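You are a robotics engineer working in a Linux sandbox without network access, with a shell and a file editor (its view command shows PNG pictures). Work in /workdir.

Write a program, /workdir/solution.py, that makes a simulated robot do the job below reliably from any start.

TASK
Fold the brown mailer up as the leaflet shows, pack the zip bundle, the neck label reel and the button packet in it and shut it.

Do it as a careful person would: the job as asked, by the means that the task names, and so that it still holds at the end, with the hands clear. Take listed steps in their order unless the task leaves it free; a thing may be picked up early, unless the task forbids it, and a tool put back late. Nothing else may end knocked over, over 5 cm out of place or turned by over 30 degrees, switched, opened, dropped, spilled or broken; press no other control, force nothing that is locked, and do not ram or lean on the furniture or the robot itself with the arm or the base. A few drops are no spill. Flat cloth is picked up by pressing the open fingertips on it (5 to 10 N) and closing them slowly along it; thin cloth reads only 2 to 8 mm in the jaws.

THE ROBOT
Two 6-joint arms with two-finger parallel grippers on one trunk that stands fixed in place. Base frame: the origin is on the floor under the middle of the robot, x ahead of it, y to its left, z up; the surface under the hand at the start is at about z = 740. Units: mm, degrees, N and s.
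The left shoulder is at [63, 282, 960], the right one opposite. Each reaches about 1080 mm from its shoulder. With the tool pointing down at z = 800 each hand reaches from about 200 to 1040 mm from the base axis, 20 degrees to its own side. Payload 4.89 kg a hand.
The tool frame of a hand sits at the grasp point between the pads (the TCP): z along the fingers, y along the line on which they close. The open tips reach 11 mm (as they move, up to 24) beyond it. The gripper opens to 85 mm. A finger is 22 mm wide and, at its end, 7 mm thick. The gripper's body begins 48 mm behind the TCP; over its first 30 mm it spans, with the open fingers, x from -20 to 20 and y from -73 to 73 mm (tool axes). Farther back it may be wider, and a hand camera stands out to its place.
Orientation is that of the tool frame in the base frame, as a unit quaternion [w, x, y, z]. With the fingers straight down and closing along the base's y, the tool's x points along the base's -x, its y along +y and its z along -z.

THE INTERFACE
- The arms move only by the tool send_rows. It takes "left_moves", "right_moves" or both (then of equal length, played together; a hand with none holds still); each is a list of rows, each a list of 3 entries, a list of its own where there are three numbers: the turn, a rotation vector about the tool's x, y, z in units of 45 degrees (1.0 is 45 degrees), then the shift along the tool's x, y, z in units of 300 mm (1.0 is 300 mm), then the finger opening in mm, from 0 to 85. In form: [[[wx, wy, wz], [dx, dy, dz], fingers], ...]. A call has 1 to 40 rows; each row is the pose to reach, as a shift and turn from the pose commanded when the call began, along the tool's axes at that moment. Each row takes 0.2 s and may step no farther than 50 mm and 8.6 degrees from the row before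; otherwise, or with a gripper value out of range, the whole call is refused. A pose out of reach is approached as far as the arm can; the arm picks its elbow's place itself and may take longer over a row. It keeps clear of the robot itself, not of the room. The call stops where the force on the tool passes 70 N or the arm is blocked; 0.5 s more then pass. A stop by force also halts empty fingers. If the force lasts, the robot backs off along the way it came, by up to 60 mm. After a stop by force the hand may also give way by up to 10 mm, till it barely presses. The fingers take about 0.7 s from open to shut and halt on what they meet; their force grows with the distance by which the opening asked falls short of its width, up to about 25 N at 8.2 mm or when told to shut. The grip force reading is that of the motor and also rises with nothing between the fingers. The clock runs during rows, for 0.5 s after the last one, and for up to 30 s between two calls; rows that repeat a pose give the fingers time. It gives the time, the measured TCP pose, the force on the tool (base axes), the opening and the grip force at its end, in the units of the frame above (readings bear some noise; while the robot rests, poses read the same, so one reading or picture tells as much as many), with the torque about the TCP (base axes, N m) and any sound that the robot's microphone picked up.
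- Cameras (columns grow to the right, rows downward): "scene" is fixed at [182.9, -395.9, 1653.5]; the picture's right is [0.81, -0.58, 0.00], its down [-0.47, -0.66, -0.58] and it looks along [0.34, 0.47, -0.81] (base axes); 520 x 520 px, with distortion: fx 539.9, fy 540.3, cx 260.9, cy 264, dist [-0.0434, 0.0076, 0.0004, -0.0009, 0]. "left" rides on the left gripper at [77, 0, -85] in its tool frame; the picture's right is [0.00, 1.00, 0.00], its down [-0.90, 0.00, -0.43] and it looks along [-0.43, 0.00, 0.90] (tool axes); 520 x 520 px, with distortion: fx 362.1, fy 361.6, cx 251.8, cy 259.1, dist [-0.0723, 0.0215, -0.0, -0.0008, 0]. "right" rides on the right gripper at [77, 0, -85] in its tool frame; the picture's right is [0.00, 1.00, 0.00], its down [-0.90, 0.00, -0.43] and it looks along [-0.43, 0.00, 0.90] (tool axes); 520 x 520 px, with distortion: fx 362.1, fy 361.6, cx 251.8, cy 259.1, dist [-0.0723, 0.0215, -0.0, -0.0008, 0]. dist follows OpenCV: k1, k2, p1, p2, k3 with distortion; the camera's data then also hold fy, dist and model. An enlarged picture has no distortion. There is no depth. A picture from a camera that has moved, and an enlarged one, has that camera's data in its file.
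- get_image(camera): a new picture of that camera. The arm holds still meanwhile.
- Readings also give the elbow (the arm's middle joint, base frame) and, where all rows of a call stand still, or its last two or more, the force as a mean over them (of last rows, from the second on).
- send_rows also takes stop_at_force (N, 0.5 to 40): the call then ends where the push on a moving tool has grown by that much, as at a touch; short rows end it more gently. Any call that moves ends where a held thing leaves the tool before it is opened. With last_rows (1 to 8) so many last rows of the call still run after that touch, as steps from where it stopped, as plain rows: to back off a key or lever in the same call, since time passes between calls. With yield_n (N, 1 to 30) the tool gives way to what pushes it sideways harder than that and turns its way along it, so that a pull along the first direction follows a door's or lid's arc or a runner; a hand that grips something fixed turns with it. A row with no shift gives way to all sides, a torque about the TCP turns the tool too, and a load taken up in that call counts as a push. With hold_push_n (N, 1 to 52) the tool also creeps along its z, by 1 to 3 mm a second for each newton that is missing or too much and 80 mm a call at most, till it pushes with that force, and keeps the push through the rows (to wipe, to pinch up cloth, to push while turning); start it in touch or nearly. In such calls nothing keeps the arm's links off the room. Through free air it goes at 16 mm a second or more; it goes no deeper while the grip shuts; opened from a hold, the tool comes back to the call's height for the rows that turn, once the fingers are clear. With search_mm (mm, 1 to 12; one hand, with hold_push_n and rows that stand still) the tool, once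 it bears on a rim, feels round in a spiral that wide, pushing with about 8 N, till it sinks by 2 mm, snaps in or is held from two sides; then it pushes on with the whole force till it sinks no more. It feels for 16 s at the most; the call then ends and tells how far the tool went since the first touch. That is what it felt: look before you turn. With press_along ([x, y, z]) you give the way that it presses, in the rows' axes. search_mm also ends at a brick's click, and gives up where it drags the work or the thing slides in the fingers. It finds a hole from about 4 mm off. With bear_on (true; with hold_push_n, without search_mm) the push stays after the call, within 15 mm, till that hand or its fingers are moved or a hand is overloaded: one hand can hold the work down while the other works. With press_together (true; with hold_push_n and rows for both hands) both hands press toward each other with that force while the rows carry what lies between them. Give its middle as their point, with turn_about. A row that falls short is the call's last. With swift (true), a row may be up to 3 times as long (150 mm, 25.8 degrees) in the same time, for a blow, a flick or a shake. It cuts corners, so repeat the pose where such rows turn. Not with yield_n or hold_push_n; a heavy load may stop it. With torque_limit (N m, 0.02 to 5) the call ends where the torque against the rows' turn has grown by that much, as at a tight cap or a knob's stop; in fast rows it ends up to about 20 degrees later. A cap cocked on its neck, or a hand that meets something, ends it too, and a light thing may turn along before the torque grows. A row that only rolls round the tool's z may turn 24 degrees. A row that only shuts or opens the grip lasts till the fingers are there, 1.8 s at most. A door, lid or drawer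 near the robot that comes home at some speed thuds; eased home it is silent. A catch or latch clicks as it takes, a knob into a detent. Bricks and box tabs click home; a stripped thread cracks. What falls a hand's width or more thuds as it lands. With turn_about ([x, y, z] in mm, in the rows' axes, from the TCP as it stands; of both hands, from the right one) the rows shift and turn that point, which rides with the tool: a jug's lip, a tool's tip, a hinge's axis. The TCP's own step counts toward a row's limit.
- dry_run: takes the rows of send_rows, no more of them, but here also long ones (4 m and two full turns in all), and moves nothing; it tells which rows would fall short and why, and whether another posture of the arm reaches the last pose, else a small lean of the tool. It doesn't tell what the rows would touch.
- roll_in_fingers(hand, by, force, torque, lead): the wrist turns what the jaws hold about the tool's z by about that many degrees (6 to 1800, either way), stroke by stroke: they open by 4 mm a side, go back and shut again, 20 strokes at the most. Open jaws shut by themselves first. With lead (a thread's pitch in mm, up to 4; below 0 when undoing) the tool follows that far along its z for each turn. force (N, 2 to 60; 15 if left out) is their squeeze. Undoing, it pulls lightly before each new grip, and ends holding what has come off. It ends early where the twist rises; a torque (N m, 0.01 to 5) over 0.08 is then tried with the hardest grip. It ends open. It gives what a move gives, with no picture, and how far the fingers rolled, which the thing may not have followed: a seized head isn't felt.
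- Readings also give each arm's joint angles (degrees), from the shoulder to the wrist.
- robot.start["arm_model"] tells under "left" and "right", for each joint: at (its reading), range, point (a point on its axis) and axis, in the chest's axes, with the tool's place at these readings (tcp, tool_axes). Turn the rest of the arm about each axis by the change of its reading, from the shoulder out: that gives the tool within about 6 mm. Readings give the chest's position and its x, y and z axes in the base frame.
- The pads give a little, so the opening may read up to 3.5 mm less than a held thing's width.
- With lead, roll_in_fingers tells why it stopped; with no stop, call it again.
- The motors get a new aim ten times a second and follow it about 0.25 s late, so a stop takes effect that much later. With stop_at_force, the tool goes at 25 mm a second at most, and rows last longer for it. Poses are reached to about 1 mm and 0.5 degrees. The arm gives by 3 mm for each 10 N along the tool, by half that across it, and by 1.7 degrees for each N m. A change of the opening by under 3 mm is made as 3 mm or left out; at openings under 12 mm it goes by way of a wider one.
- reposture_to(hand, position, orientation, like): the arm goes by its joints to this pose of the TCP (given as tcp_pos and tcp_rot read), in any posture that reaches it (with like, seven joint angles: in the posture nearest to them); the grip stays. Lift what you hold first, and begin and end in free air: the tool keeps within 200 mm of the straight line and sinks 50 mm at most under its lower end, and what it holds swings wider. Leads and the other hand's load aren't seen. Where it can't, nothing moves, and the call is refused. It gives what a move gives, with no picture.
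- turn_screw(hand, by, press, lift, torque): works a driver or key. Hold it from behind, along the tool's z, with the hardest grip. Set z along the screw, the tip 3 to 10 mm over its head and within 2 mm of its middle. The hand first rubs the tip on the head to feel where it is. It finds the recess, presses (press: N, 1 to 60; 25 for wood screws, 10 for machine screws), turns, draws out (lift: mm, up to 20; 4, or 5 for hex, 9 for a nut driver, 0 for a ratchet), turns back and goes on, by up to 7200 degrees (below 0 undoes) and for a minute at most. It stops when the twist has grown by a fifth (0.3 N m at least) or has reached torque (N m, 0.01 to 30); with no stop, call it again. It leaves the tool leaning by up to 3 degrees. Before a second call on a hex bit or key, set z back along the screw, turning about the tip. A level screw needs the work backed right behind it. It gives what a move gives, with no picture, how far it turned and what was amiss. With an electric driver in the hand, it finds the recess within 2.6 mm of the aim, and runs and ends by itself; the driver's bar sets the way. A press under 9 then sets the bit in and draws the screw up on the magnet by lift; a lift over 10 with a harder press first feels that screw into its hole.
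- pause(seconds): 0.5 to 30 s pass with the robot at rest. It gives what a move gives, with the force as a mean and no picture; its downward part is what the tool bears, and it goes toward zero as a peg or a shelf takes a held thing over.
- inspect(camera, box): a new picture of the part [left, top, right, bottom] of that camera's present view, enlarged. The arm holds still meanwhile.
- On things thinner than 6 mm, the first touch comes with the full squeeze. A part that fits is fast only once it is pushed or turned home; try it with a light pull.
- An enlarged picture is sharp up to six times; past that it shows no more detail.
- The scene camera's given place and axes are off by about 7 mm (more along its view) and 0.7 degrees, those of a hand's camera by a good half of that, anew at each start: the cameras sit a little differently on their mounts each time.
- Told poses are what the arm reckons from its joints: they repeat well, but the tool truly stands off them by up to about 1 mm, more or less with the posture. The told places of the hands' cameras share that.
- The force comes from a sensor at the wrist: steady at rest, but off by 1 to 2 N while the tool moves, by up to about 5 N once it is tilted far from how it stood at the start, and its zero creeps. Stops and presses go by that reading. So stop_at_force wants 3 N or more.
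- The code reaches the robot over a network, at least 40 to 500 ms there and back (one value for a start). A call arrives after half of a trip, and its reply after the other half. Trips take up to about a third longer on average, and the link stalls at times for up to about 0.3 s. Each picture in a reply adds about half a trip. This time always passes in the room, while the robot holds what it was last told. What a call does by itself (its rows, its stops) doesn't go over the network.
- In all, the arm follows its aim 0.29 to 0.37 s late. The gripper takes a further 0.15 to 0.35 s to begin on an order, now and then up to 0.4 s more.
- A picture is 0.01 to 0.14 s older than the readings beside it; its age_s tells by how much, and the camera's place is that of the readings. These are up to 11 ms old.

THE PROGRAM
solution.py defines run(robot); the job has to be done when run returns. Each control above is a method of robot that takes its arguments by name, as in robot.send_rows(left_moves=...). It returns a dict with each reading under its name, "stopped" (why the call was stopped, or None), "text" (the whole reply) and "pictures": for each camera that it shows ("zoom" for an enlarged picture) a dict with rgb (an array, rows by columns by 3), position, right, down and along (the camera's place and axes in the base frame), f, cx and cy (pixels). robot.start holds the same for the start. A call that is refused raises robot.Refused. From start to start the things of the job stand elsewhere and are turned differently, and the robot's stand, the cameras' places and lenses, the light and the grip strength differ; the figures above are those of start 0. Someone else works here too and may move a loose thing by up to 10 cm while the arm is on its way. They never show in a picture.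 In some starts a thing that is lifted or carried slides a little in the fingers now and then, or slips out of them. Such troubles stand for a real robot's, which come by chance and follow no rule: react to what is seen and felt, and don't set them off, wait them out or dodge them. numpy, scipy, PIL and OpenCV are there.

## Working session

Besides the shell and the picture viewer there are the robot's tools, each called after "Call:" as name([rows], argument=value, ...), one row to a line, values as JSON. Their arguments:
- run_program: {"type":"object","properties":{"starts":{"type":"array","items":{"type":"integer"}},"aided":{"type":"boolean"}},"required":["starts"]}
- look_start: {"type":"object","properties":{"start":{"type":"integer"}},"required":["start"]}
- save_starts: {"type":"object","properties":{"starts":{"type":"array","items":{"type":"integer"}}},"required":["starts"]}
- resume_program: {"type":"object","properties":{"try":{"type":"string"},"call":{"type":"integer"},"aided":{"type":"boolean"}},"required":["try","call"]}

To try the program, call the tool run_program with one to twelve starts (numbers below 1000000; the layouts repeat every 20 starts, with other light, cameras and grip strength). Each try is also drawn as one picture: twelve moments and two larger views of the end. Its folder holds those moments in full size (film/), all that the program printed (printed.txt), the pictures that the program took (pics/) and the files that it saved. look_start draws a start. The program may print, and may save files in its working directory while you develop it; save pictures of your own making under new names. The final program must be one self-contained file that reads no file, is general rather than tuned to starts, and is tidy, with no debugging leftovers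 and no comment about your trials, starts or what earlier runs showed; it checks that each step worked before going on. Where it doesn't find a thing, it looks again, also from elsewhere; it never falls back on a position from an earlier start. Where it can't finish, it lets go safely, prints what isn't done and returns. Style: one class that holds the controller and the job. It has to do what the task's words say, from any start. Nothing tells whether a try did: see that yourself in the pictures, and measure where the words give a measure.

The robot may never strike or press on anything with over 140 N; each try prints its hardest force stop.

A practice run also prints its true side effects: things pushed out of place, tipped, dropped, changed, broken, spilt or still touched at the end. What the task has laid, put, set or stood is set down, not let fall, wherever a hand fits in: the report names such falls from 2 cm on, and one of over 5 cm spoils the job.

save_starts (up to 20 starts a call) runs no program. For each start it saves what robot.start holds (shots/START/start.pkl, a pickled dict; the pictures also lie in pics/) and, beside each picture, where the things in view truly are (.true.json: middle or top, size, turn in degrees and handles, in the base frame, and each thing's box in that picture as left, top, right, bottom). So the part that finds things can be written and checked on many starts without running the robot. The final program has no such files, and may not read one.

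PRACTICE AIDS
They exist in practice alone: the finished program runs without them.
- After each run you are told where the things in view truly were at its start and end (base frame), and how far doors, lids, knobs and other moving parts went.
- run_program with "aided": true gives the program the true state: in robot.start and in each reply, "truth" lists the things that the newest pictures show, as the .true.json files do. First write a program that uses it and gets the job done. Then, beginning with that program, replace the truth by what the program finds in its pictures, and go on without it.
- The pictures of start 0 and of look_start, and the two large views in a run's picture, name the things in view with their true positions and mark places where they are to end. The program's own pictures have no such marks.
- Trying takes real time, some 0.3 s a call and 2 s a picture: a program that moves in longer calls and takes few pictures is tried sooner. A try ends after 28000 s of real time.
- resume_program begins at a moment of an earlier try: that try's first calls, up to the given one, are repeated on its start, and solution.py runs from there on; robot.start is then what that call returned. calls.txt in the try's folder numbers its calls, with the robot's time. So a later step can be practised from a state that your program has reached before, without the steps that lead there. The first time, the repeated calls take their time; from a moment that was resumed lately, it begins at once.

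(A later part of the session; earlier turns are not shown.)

```bash
cd /workdir; ls -la src; cat src/p0.py src/p1.py
```

```text
total 112
drwxr-xr-x 2 agent agent  4096 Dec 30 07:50 .
drwxr-xr-x 8 agent agent  4096 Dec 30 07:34 ..
-rw-r--r-- 1 agent agent  4883 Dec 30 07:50 dbg.py
-rwxr-xr-x 1 agent agent   260 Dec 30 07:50 mk.sh
-rw-r--r-- 1 agent agent  4053 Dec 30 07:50 mock.py
-rw-r--r-- 1 agent agent  1524 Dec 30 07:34 off.py
-rw-r--r-- 1 agent agent  6067 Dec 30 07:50 p0.py
-rw-r--r-- 1 agent agent  8222 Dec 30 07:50 p1.py
-rw-r--r-- 1 agent agent  9770 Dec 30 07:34 p2.py
-rw-r--r-- 1 agent agent  6676 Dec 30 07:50 p2b.py
-rw-r--r-- 1 agent agent 28752 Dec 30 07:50 p3.py
-rw-r--r-- 1 agent agent    45 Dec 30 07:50 p4.py
-rw-r--r-- 1 agent agent  1782 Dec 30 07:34 t1.py
-rw-r--r-- 1 agent agent  1031 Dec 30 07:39 t2.py
"""Folds the brown mailer, packs the zip bundle, the reel and the button packet in it, and shuts it.

The mailer's frame has its origin on the table under the middle of its floor, with u toward the lid, v to the
left and z up.  A side is +1 (left) or -1 (right).  Lengths are in mm, angles in degrees, forces in N.
"""
import re
from types import SimpleNamespace

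import cv2
import numpy as np
from scipy.ndimage import map_coordinates
from scipy.spatial.transform import Rotation

TABLE = 740.0
HALF_CARD = 1.4
U, V, Z = np.eye(3)
HAND = {1: 'left', -1: 'right'}

GOODS = {'zip bundle': (127, 27), 'button packet': (58, 40), 'neck label reel': (50, 50)}
GOODS_HEIGHT = 16
# in the order of packing: where each item goes (u, v), and how far down the hand fits there (z of the fingertips)
SLOTS = {'neck label reel': (21, -29, 24), 'button packet': (22, 27, 24), 'zip bundle': (-19, 0, 39)}


def mirrored(points):
    return points + [(u, -v) for u, v in points[::-1]]


# name: (parent, a point on the hinge, the way outward from the hinge, outline), all on the flat blank
PANELS = {
    'floor': (None, None, None, mirrored([(-54, 93.3), (54, 93.3)])),
    'front': ('floor', (-54, 0), (-1, 0), mirrored([(-54, 90), (-125, 90)])),
    'back': ('floor', (54, 0), (1, 0), mirrored([(54, 90), (125, 90)])),
    'lid': ('back', (125, 0), (1, 0), mirrored([(125, 82), (229.6, 82)])),
    'tuck flap': ('lid', (229.6, 0), (1, 0), mirrored([(229.6, 78.3), (277, 78.3), (290, 70.5), (295.6, 57)])),
}
for _side, _hand in HAND.items():
    _ear = [(57, 90), (123, 90), (121.2, 115), (106.8, 140.2), (57, 140.2)]
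    for _name, _parent, _hinge, _outline in (
            ('front ear', 'front', 90, [(-u, v) for u, v in _ear]),
            ('back ear', 'back', 90, _ear),
            ('wing', 'lid', 82, [(126, 82), (224, 82), (201.5, 145), (171, 145), (148, 125), (133, 105)]),
            ('outer', 'floor', 93.3, [(-55.6, 93.3), (55.6, 93.3), (55.6, 164.2), (-55.6, 164.2)]),
            ('top', _hand + ' outer', 164.2, [(-52, 164.2), (52, 164.2), (52, 171.2), (-52, 171.2)]),
            ('inner', _hand + ' top', 171.2, [(-51.5, 171.2), (51.5, 171.2), (48.8, 240.3), (-48.8, 240.3)])):
        PANELS[f'{_hand} {_name}'] = (_parent, (0, _side * _hinge), (0, _side), [(u, _side * v) for u, v in _outline])


def sin(degrees):
    return np.sin(np.radians(degrees))


def cos(degrees):
    return np.cos(np.radians(degrees))


def unit(vector):
    return np.asarray(vector, float) / np.linalg.norm(vector)


def turn(axis, degrees):
    x, y, z = unit(axis)
    cross = np.array([[0, -z, y], [z, 0, -x], [-y, x, 0]])
    return np.eye(3) + sin(degrees) * cross + (1 - cos(degrees)) * cross @ cross


def wrapped(degrees, period=360):
    return (degrees + period / 2) % period - period / 2


def pointing(along, x):
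    """The tool's axes for fingers along the given direction and the camera's side as near as can be to x."""
    along = unit(along)
    x = unit(x - along * (along @ x))
    return np.stack([x, np.cross(along, x), along], 1)


def leaning(u=0, v=0):
    """The fingers' direction when the hand leans from upright toward u and toward v."""
    return -unit([np.tan(np.radians(u)), np.tan(np.radians(v)), 1])


def blend(first, second, share):
    """An orientation between two others; the wrist turns the way that keeps it inside its range."""
    down, parts = pointing(-Z, -U), []
    for axes in (first, second):
        normal = np.cross(-Z, axes[:, 2])
        lean = normal / max(np.linalg.norm(normal), 1e-9) * np.arctan2(np.linalg.norm(normal), -axes[2, 2])
        x = Rotation.from_rotvec(-lean).apply(axes[:, 0])
        parts.append(np.array([lean[0], lean[1], np.arctan2(-x[1], -x[0])]))
    mixed = parts[0] * (1 - share) + parts[1] * share
    return (Rotation.from_rotvec(mixed * (1, 1, 0)) * Rotation.from_rotvec(mixed * Z)).as_matrix() @ down


def angle_between(first, second):
    return np.degrees(np.arccos(np.clip((np.trace(first.T @ second) - 1) / 2, -1, 1)))


def finger_reach(opening):
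    """How far the fingertips stand beyond the TCP."""
    return np.sqrt(57 ** 2 - (opening / 2 - 5.3) ** 2) - 32.95


def panel_frames(angles):
    """Each panel's rotation and offset in the mailer's frame; an inner wall bends as far as its wall top."""
    frames = {'floor': (np.eye(3), HALF_CARD * Z)}
    for name, (parent, hinge, outward, _) in PANELS.items():
        if parent:
            rotation, offset = frames[parent]
            angle = angles.get(name.replace('inner', 'top'), 0)
            if angle:
                bend, hinge = turn([outward[1], -outward[0], 0], angle), np.array([*hinge, 0.0])
                rotation, offset = rotation @ bend, rotation @ (hinge - bend @ hinge) + offset
            frames[name] = rotation, offset
    return frames


def placed_panels(state):
    """The same in the base frame, for a state that also holds the mailer's x, y and heading."""
    heading, origin = turn(Z, state['heading']), np.array([state['x'], state['y'], TABLE])
    return {name: (heading @ rotation, heading @ offset + origin)
            for name, (rotation, offset) in panel_frames(state).items()}


def outer_face(name, angles, u, v):
    """A point on the outer face of a panel, given by its place on the flat blank, and that face's normal."""
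    rotation, offset = panel_frames(angles)[name]
    return rotation @ (u, v, -HALF_CARD) + offset, -rotation[:, 2]


class Setback(Exception):
    """A step did not go as it should; the hands let go and it is tried again."""


class Packer:
    """Controls both arms and carries out the job.  A pose is (TCP position, tool axes, finger opening)."""

    def __init__(self, robot):
        self.robot = robot
        self.reading = robot.start
        self.aim = {side: (*self.measured(side), min(self.opening(side), 85.0)) for side in HAND}
        self.clicked = False
        self.table_tint = {}
        self.mounting = {}
        self.edge = None
        self.box = {'x': 560.0, 'y': 60.0, 'heading': 0.0}
        self.goods = {}
        self.carried = None

    # ------------------------------------------------------------------ moving

    def measured(self, side):
        w, x, y, z = self.reading[HAND[side] + '_tcp_rot']
        return np.array(self.reading[HAND[side] + '_tcp_pos'], float), Rotation.from_quat([x, y, z, w]).as_matrix()

    def opening(self, side):
        return float(self.reading[HAND[side] + '_opening'])

    def resync(self, side):
        """Takes the measured pose for the commanded one, which holds where nothing pushes on the hand."""
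        self.aim[side] = (*self.measured(side), self.aim[side][2])

    def note(self, reply):
        self.reading = reply
        self.clicked |= bool(re.search(r'heard:.*click', reply.get('text') or ''))

    def wait(self, seconds):
        self.note(self.robot.pause(seconds=seconds))

    def rows_along(self, paths, speed, spin):
        """Cuts the hands' paths into rows of equal number that keep to the speed and the rate of turn."""
        rows, now = {side: [] for side in paths}, {side: self.aim[side] for side in paths}
        for index in range(max(map(len, paths.values()))):
            goal = {side: path[min(index, len(path) - 1)] for side, path in paths.items()}
            count = 1
            for side in paths:
                turns = [blend(now[side][1], goal[side][1], share) for share in np.linspace(0, 1, 5)]
                seconds = max(np.linalg.norm(goal[side][0] - now[side][0]) / speed,
                              4 * max(map(angle_between, turns, turns[1:])) / spin)
                count = max(count, int(np.ceil(seconds / 0.2 - 0.01)))
            for side in paths:
                rows[side] += [(now[side][0] + share * (goal[side][0] - now[side][0]),
                                blend(now[side][1], goal[side][1], share), goal[side][2])
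                               for share in np.arange(1, count + 1) / count]
            now = goal
        return rows

    def send(self, rows, **options):
        """Sends rows of poses as they are; returns why the call was stopped, or None."""
        moves = {}
        for side, poses in rows.items():
            start, axes, _ = self.aim[side]
            moves[HAND[side] + '_moves'] = [
                [(Rotation.from_matrix(axes.T @ turned).as_rotvec() / (np.pi / 4)).tolist(),
                 (axes.T @ (position - start) / 300).tolist(), float(np.clip(opening, 0, 85))]
                for position, turned, opening in poses]
        self.note(self.robot.send_rows(**moves, **options))
        self.aim.update({side: poses[-1] for side, poses in rows.items()})
        return self.reading['stopped']

    def move_both(self, paths, speed=150, spin=40):
        """Moves the hands along their paths.  A load that leaves the fingers stops a call, but not the move."""
        while all(paths.values()):
            rows = self.rows_along(paths, speed, spin)
            done, stopped = 40, self.send({side: poses[:40] for side, poses in rows.items()})
            if stopped:
                row = re.search(r'row (\d+)', stopped)
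                done = int(row.group(1)) - 1 if row else 0
                for side in paths:
                    self.aim[side] = (*self.measured(side), rows[side][done][2])
                if 'left the tool' not in stopped:
                    raise Setback(stopped)
            paths = {side: poses[done:] for side, poses in rows.items()}
        for side in paths:
            if np.linalg.norm(self.measured(side)[0] - self.aim[side][0]) > 25:
                raise Setback(f'the {HAND[side]} hand fell short of its pose')

    def move(self, side, path, speed=150, spin=40):
        self.move_both({side: path}, speed, spin)

    def touch(self, side, pose, force, speed=12):
        """Moves straight toward the pose until the push has grown by that force; returns the way left over."""
        start = self.aim[side][0]
        rows = self.rows_along({side: [pose]}, max(speed, np.linalg.norm(pose[0] - start) / 7.9), 40)
        stopped = self.send(rows, stop_at_force=force)
        if not stopped:
            return 0.0
        way = unit(pose[0] - start)
        left_over = max((pose[0] - self.measured(side)[0]) @ way, 0.0)
        self.aim[side] = (pose[0] - left_over * way, *pose[1:])
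        return left_over

    def grip(self, side, opening):
        self.move(side, [(*self.aim[side][:2], opening)])
        return self.opening(side)

    def shifted(self, pose, u=0, v=0, z=0, opening=None):
        """The pose moved along the mailer's axes."""
        shift = turn(Z, self.box['heading']) @ (u, v, z)
        return pose[0] + shift, pose[1], pose[2] if opening is None else opening

    def tip(self, point, along, x, opening=0, offset=None, frame=None):
        """The pose that has the fingertips, or the tool's point at offset, at a point in the mailer's frame."""
        frame = frame or self.box
        heading = turn(Z, frame['heading'])
        axes = heading @ pointing(along, x)
        offset = finger_reach(opening) * Z if offset is None else offset
        return (frame['x'], frame['y'], TABLE) + heading @ point - axes @ offset, axes, opening

    def against(self, point, normal, along, x, opening, finger):
        """The pose in which one finger (+1 or -1 on the tool's y) bears on a face at a point, without entering it."""
        axes, reach = pointing(along, x), finger_reach(opening)
        corners = np.array([(width, finger * (opening / 2 + thickness), reach - back) for width in (-11, 11)
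                            for thickness, back in ((0, 0), (4.8, 0), (12, 6.5))]) @ axes.T
        end = axes @ (0, finger * (opening / 2 + 2.4), reach)
        return self.tip(point - end - normal * ((corners - end) @ normal).min(), along, x, opening, np.zeros(3))

    def press_down(self, side, pose, force, approach):
        """Comes down on the card at the pose and keeps pressing there while the other hand works."""
        self.move(side, approach + [self.shifted(pose, z=11)], 200)
        if not 0 < self.touch(side, self.shifted(pose, z=-11), 7) < 19:
            raise Setback('the holding hand did not meet the card where it should')
        self.send({side: [self.aim[side]] * 5}, hold_push_n=force, bear_on=True,
                  press_along=(-self.aim[side][1][2]).tolist())
        self.resync(side)

    def stop_pressing(self, side, height, outward=0):
        self.send(self.rows_along({side: [self.shifted(self.aim[side], z=25),
                                          self.shifted(self.aim[side], v=side * outward, z=height + 12)]}, 150, 40))
        self.resync(side)

    def view_pose(self, side):
        return np.array([self.box['x'] + 15, self.box['y'] + side * 140, TABLE + 320]), pointing(-Z, side * V), 85

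    def stand_back(self, sides):
        """Takes the hands round the mailer to where they look down on it from either side."""
        paths = {}
        for side in sides:
            (position, axes, opening), view = self.aim[side], self.view_pose(side)
            if position[2] > TABLE + 280:
                paths[side] = [self.aim[side], view] if len(sides) > 1 else [view]
            else:
                aside = self.box['y'] + side * max(side * (position[1] - self.box['y']), 190)
                height = max(position[2] + 20, TABLE + 190)
                paths[side] = [(np.array([position[0], aside, height]), blend(axes, view[1], 0.5), opening), view]
        self.move_both(paths, 230)
        for side in sides:
            if np.linalg.norm(self.measured(side)[0] - self.aim[side][0]) > 0.9:
                self.resync(side)

    def let_go(self):
        """Sets down what is carried, opens what is gripped, and backs both hands out along their fingers."""
        if self.carried:
            self.put_aside()
        for side in HAND:
            self.resync(side)
            position, axes, _ = self.aim[side]
            if position[2] < TABLE + 280:
                opening = min(self.opening(side) + 22, 85) if self.opening(side) > 1.5 else 0
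                self.grip(side, opening)
                self.send(self.rows_along({side: [(position - 80 * axes[:, 2] + 15 * Z, axes, opening)]}, 80, 40))
                self.resync(side)
        self.stand_back(HAND)
```

```bash
cd /workdir; cat src/p2.py src/p2b.py
```

```text
    # ------------------------------------------------------------------ seeing

    def picture(self, side):
        """A hand camera's picture, freed of distortion and sorted into card, table and neither."""
        shot = self.robot.get_image(camera=HAND[side])['pictures'][HAND[side]]
        lens = np.array([[shot['f'], 0, shot['cx']], [0, shot.get('fy') or shot['f'], shot['cy']], [0, 0, 1.0]])
        rgb = np.asarray(shot['rgb'], np.float32)
        if shot.get('dist') is not None:
            rgb = cv2.undistort(rgb, lens, np.array(shot['dist'], float))
        rgb = cv2.GaussianBlur(rgb, (0, 0), 0.9) + 4
        light = rgb.mean(2)
        tint = np.log(rgb[..., :2] / rgb[..., 2:])
        if side not in self.table_tint:
            bright = tint[light > 0.6 * np.percentile(light, 80)]
            counts, bins = np.histogram(bright[:, 0], np.arange(-0.6, 1.2, 0.02))
            counts = np.convolve(counts, [1, 2, 3, 2, 1], 'same')
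            palest = bins[np.argmax(counts > 0.4 * counts.max())]
            self.table_tint[side] = np.median(bright[np.abs(bright[:, 0] - palest - 0.03) < 0.08], axis=0)
        red, green = np.moveaxis(tint - self.table_tint[side], 2, 0)
        brown = red / 0.36
        neutral = np.abs(brown) < 0.3
        light /= np.percentile(light[neutral], 75) if neutral.any() else 130
        card = (brown > 0.55) & (green > 0.35 * red) & (light > 0.2)
        table = (np.abs(brown) < 0.45) & (light > 0.5)
        return SimpleNamespace(side=side, lens=lens, position=np.array(shot['position'], float),
                               axes=np.array([shot['right'], shot['down'], shot['along']], float).T,
                               light=light, red=red, green=green, brown=brown,
                               evidence=card.astype(np.float32) - table)

    def camera(self, view, state=None):
        """The view's projection matrix, with the camera's mounting error taken out."""
        state = {**self.mounting, **(state or {})}
        error = np.array([state.get((view.side, i), 0.0) for i in range(6)])
        axes = view.axes @ Rotation.from_rotvec(np.radians(error[3:])).as_matrix()
        return view.lens @ axes.T @ np.c_[np.eye(3), -(view.position + view.axes @ error[:3])]

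    @staticmethod
    def project(camera, points):
        image = points @ camera[:, :3].T + camera[:, 3]
        return image[..., :2] / np.maximum(image[..., 2:], 20)

    def ground_map(self, view, corner, pitch, height=TABLE):
        """The homography from a grid on a level plane (columns along x, rows along y) to the view's pixels."""
        return self.camera(view) @ np.array([[pitch, 0, corner[0]], [0, pitch, corner[1]], [0, 0, height], [0, 0, 1]])

    @staticmethod
    def flattened(image, homography, size, fill=0.0):
        flat = cv2.warpPerspective(image.astype(np.float32), homography, size, borderValue=fill,
                                   flags=cv2.INTER_LINEAR | cv2.WARP_INVERSE_MAP)
        columns, rows = np.meshgrid(np.arange(size[0]), np.arange(size[1]))
        flat[homography[2, 0] * columns + homography[2, 1] * rows + homography[2, 2] < 20] = fill
        return flat

    def silhouette(self, camera, state, shape):
        mask = np.zeros(shape, np.uint8)
        for name, (rotation, offset) in placed_panels(state).items():
            corners = np.array([(u, v, z) for u, v in PANELS[name][3] for z in (-HALF_CARD, HALF_CARD)])
            pixels = np.clip(self.project(camera, corners @ rotation.T + offset), -4000, 4000)
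            cv2.fillConvexPoly(mask, cv2.convexHull(np.int32(np.round(pixels * 8))), 1, shift=3)
        return mask

    def agreement(self, views, state):
        """The share of the mailer's outline, as it would look in this state, that the views show as card."""
        inside = np.concatenate([view.evidence[self.silhouette(self.camera(view), state, view.light.shape) > 0]
                                 for view in views])
        return inside.sum(), (inside > 0).sum() / max((inside != 0).sum(), 1)

    def search_pose(self, views, state, reach, headings):
        """The place and heading, within reach of the state's, at which the silhouette covers most card."""
        pitch, margin = 4.0, int(reach / 4)
        half = 100 + margin
        corner, size = np.array([state['x'], state['y']]) - half * pitch, (2 * half + 1,) * 2
        maps = [self.ground_map(view, corner, pitch) for view in views]
        evidence = [self.flattened(view.evidence, h, size) for view, h in zip(views, maps)]
        best = (-np.inf, state)
        for change in headings:
            trial, score = {**state, 'heading': wrapped(state['heading'] + change)}, 0
            for view, homography, seen in zip(views, maps, evidence):
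                to_grid = np.linalg.inv(homography) @ self.camera(view)
                shape = self.silhouette(to_grid * 1000 * np.sign(to_grid[2] @ [state['x'], state['y'], TABLE, 1]),
                                        trial, size)
                template = shape[margin:-margin, margin:-margin].astype(np.float32)
                score = score + cv2.matchTemplate(seen, template, cv2.TM_CCORR)
            _, peak, _, (column, row) = cv2.minMaxLoc(score)
            if peak > best[0]:
                best = peak, {**trial, 'x': state['x'] + (column - margin) * pitch,
                              'y': state['y'] + (row - margin) * pitch}
        return best[1]

    def outline_matches(self, view, state, width):
        """Points of the model's silhouette, each with its normal and the card's edge found along that normal."""
        camera = self.camera(view, state)
        mask = self.silhouette(camera, state, view.light.shape).astype(np.float32)
        steps = np.arange(-width - 3, width + 3.1, 0.5)
        matches = {}
        for name, (rotation, offset) in placed_panels(state).items():
            corners = np.array([(u, v, 0.0) for u, v in PANELS[name][3]])
            edges = list(zip(corners, np.roll(corners, -1, 0)))
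            shares = [(np.arange(n) + 0.5) / n for n in (int(np.linalg.norm(b - a) / 6) for a, b in edges)]
            points = np.vstack([a + share[:, None] * (b - a) for (a, b), share in zip(edges, shares)])
            along = np.vstack([np.tile(unit(b - a), (len(share), 1)) for (a, b), share in zip(edges, shares)])
            points, along = np.vstack([points, points]), np.vstack([along, -along])

            def seen(local):
                return self.project(camera, local @ rotation.T + offset)

            tangent = seen(points + along) - seen(points)
            normals = tangent[:, ::-1] * (1, -1) / np.maximum(np.linalg.norm(tangent, axis=1), 1e-6)[:, None]
            points[:, 2] = HALF_CARD * np.sign(((seen(points + Z) - seen(points)) * normals).sum(1))
            pixels = seen(points)

            def profile(image, distances):
                at = pixels[:, None] + normals[:, None] * distances[:, None]
                return map_coordinates(image, [at[..., 1], at[..., 0]], order=1, cval=np.nan)

            free = (profile(mask, np.array([1.5, 3, 5, 7])) < 0.5).all(1) & (profile(mask, np.array([-3.0])) > 0.5)[:, 0]
            points, pixels, normals = points[free], pixels[free], normals[free]
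            if not len(points):
                continue
            brown, evidence = profile(view.brown, steps), profile(view.evidence, steps)
            crossing = ((brown[:, 6:-7] >= 0.5) & (brown[:, 7:-6] < 0.5)
                        & (evidence[:, :-13] > 0.5) & (evidence[:, 13:] < -0.5))
            nearest = np.where(crossing, np.abs(steps[6:-7]), np.inf).argmin(1) + 6
            found = np.nonzero(crossing.any(1))[0]
            before, after = brown[found, nearest[found]], brown[found, nearest[found] + 1]
            distance = steps[nearest[found]] + 0.5 * (before - 0.5) / (before - after)
            matches[name] = points[found], normals[found], (pixels[found] * normals[found]).sum(1) + distance
        return matches

    def fit(self, views, state, spread):
        """Fits the parts of the state named in spread (name: how far it may be off) to the card's edges."""
        names, sigma = list(spread), np.array(list(spread.values()), float)
        prior = np.array([state.get(name, 0.0) for name in names])
        values, errors = prior.copy(), np.zeros(0)
        for width in (14, 10, 7, 5, 4, 3, 3):
            matches = [self.outline_matches(view, {**state, **dict(zip(names, values))}, width) for view in views]

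            def residuals(trial):
                trial = {**state, **dict(zip(names, trial))}
                frames, parts = placed_panels(trial), [np.zeros(0)]
                for view, found in zip(views, matches):
                    camera = self.camera(view, trial)
                    for name, (points, normals, target) in found.items():
                        pixels = self.project(camera, points @ frames[name][0].T + frames[name][1])
                        parts.append((pixels * normals).sum(1) - target)
                return np.concatenate(parts)

            errors = residuals(values)
            slopes = np.stack([(residuals(values + 0.05 * step) - errors) / 0.05 for step in np.eye(len(names))], 1)
            change = np.zeros(len(names))
            for _ in range(4):
                weights = 0.25 / (1 + ((errors + slopes @ change) / (0.3 * width)) ** 2)
                change = np.linalg.solve(slopes.T @ (weights[:, None] * slopes) + np.diag(sigma ** -2.0),
                                         (prior - values) / sigma ** 2 - slopes.T @ (weights * errors))
            values += change
            errors = errors + slopes @ change
        self.last_errors = errors
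        return {**state, **dict(zip(names, values))}, int((np.abs(errors) < 1.5).sum())

    def find_table_edge(self, views):
        """The x of the table's front edge: the straight step in brightness that runs along y in every view."""
        corner, pitch, size = (200, -500), 2.0, (200, 540)
        strength = 0
        for view in views:
            homography = self.ground_map(view, corner, pitch)
            usable = cv2.erode(np.uint8((view.evidence <= 0) & (view.light > 0.1)), np.ones((9, 9)), borderValue=0)
            seen = self.flattened(usable, homography, size) > 0.99
            layers = np.dstack([self.flattened(layer, homography, size) for layer in (np.log(view.light), 2 * view.red)])
            slope = cv2.blur(np.gradient(layers, axis=1), (1, 15))
            step = np.minimum(np.linalg.norm(slope, axis=2), 0.05)
            strength = strength + (step * seen).sum(0) / np.maximum(seen.sum(0), 60)
        self.last_strength = strength
        sharp = strength - cv2.blur(strength[None], (15, 1))[0]
        return corner[0] + pitch * float(np.argmax(sharp))

    def find_item(self, view, name, rest=TABLE):
        """The item's middle and the direction of its long side, or None where the view does not show it whole."""
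        length, width = GOODS[name]
        if name == 'zip bundle':
            mask = (view.red - view.green > 0.5) & (view.green < 0.25)
        elif name == 'button packet':
            mask = view.red < -0.45
        else:
            mask = (view.light < 0.4) & (np.abs(view.brown) < 0.6)
        pitch, size = 1.5, (560, 560)
        corner = view.position[:2] + 300 * view.axes[:2, 2] - 420
        homography = self.ground_map(view, corner, pitch, rest + GOODS_HEIGHT / 2)
        flat = np.uint8(self.flattened(mask, homography, size) > 0.5)
        unseen = self.flattened(np.pad(np.ones((514, 514)), 3), homography, size) < 0.5
        orange = self.flattened(view.brown > 1.2, homography, size) > 0.5
        flat = cv2.morphologyEx(flat, cv2.MORPH_OPEN, np.ones((2, 2)))
        gap = 33 if name == 'zip bundle' else 5
        count, labels = cv2.connectedComponents(
            cv2.dilate(flat, cv2.getStructuringElement(cv2.MORPH_ELLIPSE, (gap, gap))))
        best = None
        for label in range(1, count):
            blob = (labels == label) & (flat > 0)
            if blob.sum() * pitch ** 2 < 0.2 * length * width or (cv2.dilate(np.uint8(blob), None) > 0)[unseen].any():
                continue
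            hull = cv2.convexHull(np.int32(np.argwhere(blob)[:, ::-1]))
            middle, sides, angle = cv2.minAreaRect(hull)
            if sides[0] < sides[1]:
                sides, angle = sides[::-1], angle + 90
            misfit = np.abs(np.array(sides) * pitch - (length + 2, width + 3)).max()
            if name == 'neck label reel' and not orange[cv2.fillConvexPoly(np.zeros_like(flat), hull, 1) > 0].sum() > 20:
                continue
            if misfit < 16 and (best is None or misfit < best.misfit):
                best = SimpleNamespace(at=corner + pitch * (np.array(middle) - 0.5), yaw=wrapped(angle, 180), misfit=misfit,
                                       sides=np.array(sides) * pitch)
        return best

    def look(self, sides=HAND, unsure=(), reach=40):
        """Measures where the mailer is and how its panels stand; the unsure ones may be at any angle."""
        for wide in (False, True, False):
            self.stand_back(sides)
            views = [self.picture(side) for side in sides]
            headings = range(-180, 180, 6) if wide else np.linspace(-reach / 5, reach / 5, int(reach / 8) * 2 + 1)
            state = self.search_pose(views, self.box, 200 if wide else reach, headings)
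            for name in unsure:
                trials = [{**state, name: angle} for angle in range(0, 116, 5)]
                state = max(trials, key=lambda trial: self.agreement(views, trial)[0])
            spread = {name: 6 for name in PANELS if name != 'floor' and 'inner' not in name}
            state, support = self.fit(views, state, {'x': 20, 'y': 20, 'heading': 8, **spread})
            self.last_look = support, self.agreement(views, state)[1]
            if support > 40 * len(views) and self.agreement(views, state)[1] > 0.9:
                self.box = state
                if not wide:
                    return views
        raise Setback('the mailer was not found as it should be')

    def survey(self):
        """Finds the blank, the table's edge and the goods, and learns from the blank how the cameras are mounted."""
        axes = pointing(leaning(10, 0), -U)
        for x, y in ((500, 50), (600, 0), (430, 100)):
            self.move_both({side: [(np.array([x, y + side * 220, TABLE + 390]), axes, 85)] for side in HAND}, 230)
            views = [self.picture(side) for side in HAND]
            self.box = self.search_pose(views, self.box, 240, range(-180, 180, 5))
            self.stand_back(HAND)
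            views += [self.picture(side) for side in HAND]
            spread = {'x': 30, 'y': 30, 'heading': 10}
            state, _ = self.fit(views, self.box, spread)
            mounting = {(side, i): 4 if i < 3 else 0.4 for side in HAND for i in range(6)}
            state, support = self.fit(views, state, {**spread, **mounting})
            if support > 400:
                self.mounting = {key: state[key] for key in mounting}
                self.box = {key: state[key] for key in spread}
                self.edge = self.find_table_edge(views)
                self.note_goods(views[::-1])
                return
        raise Setback('the flat mailer was not found')

    def note_goods(self, views):
        """Remembers where the views show the goods; returns the names of those seen."""
        seen = {}
        for name in GOODS:
            finds = [found for found in (self.find_item(view, name) for view in views) if found]
            if finds:
                seen[name] = min(finds, key=lambda found: found.misfit)
        self.goods.update(seen)
        return set(seen)

    def search_for(self, name):
        """Looks over the table from one place after another till the item is seen."""
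        places = [(self.edge + ahead, y) for y in (-480, -300, -120, 120, 380) for ahead in (110, 270)]
        if name in self.goods:
            places.sort(key=lambda place: np.linalg.norm(self.goods[name].at - place))
        for x, y in places:
            side = 1 if y > 0 else -1
            self.stand_back(HAND)
            self.move(side, [(np.array([x, y, TABLE + 380]), pointing(leaning(10, 0), -U), 85)], 230)
            if name in self.note_goods([self.picture(side)]):
                self.stand_back(HAND)
                return
        raise Setback(f'the {name} was not found')
```

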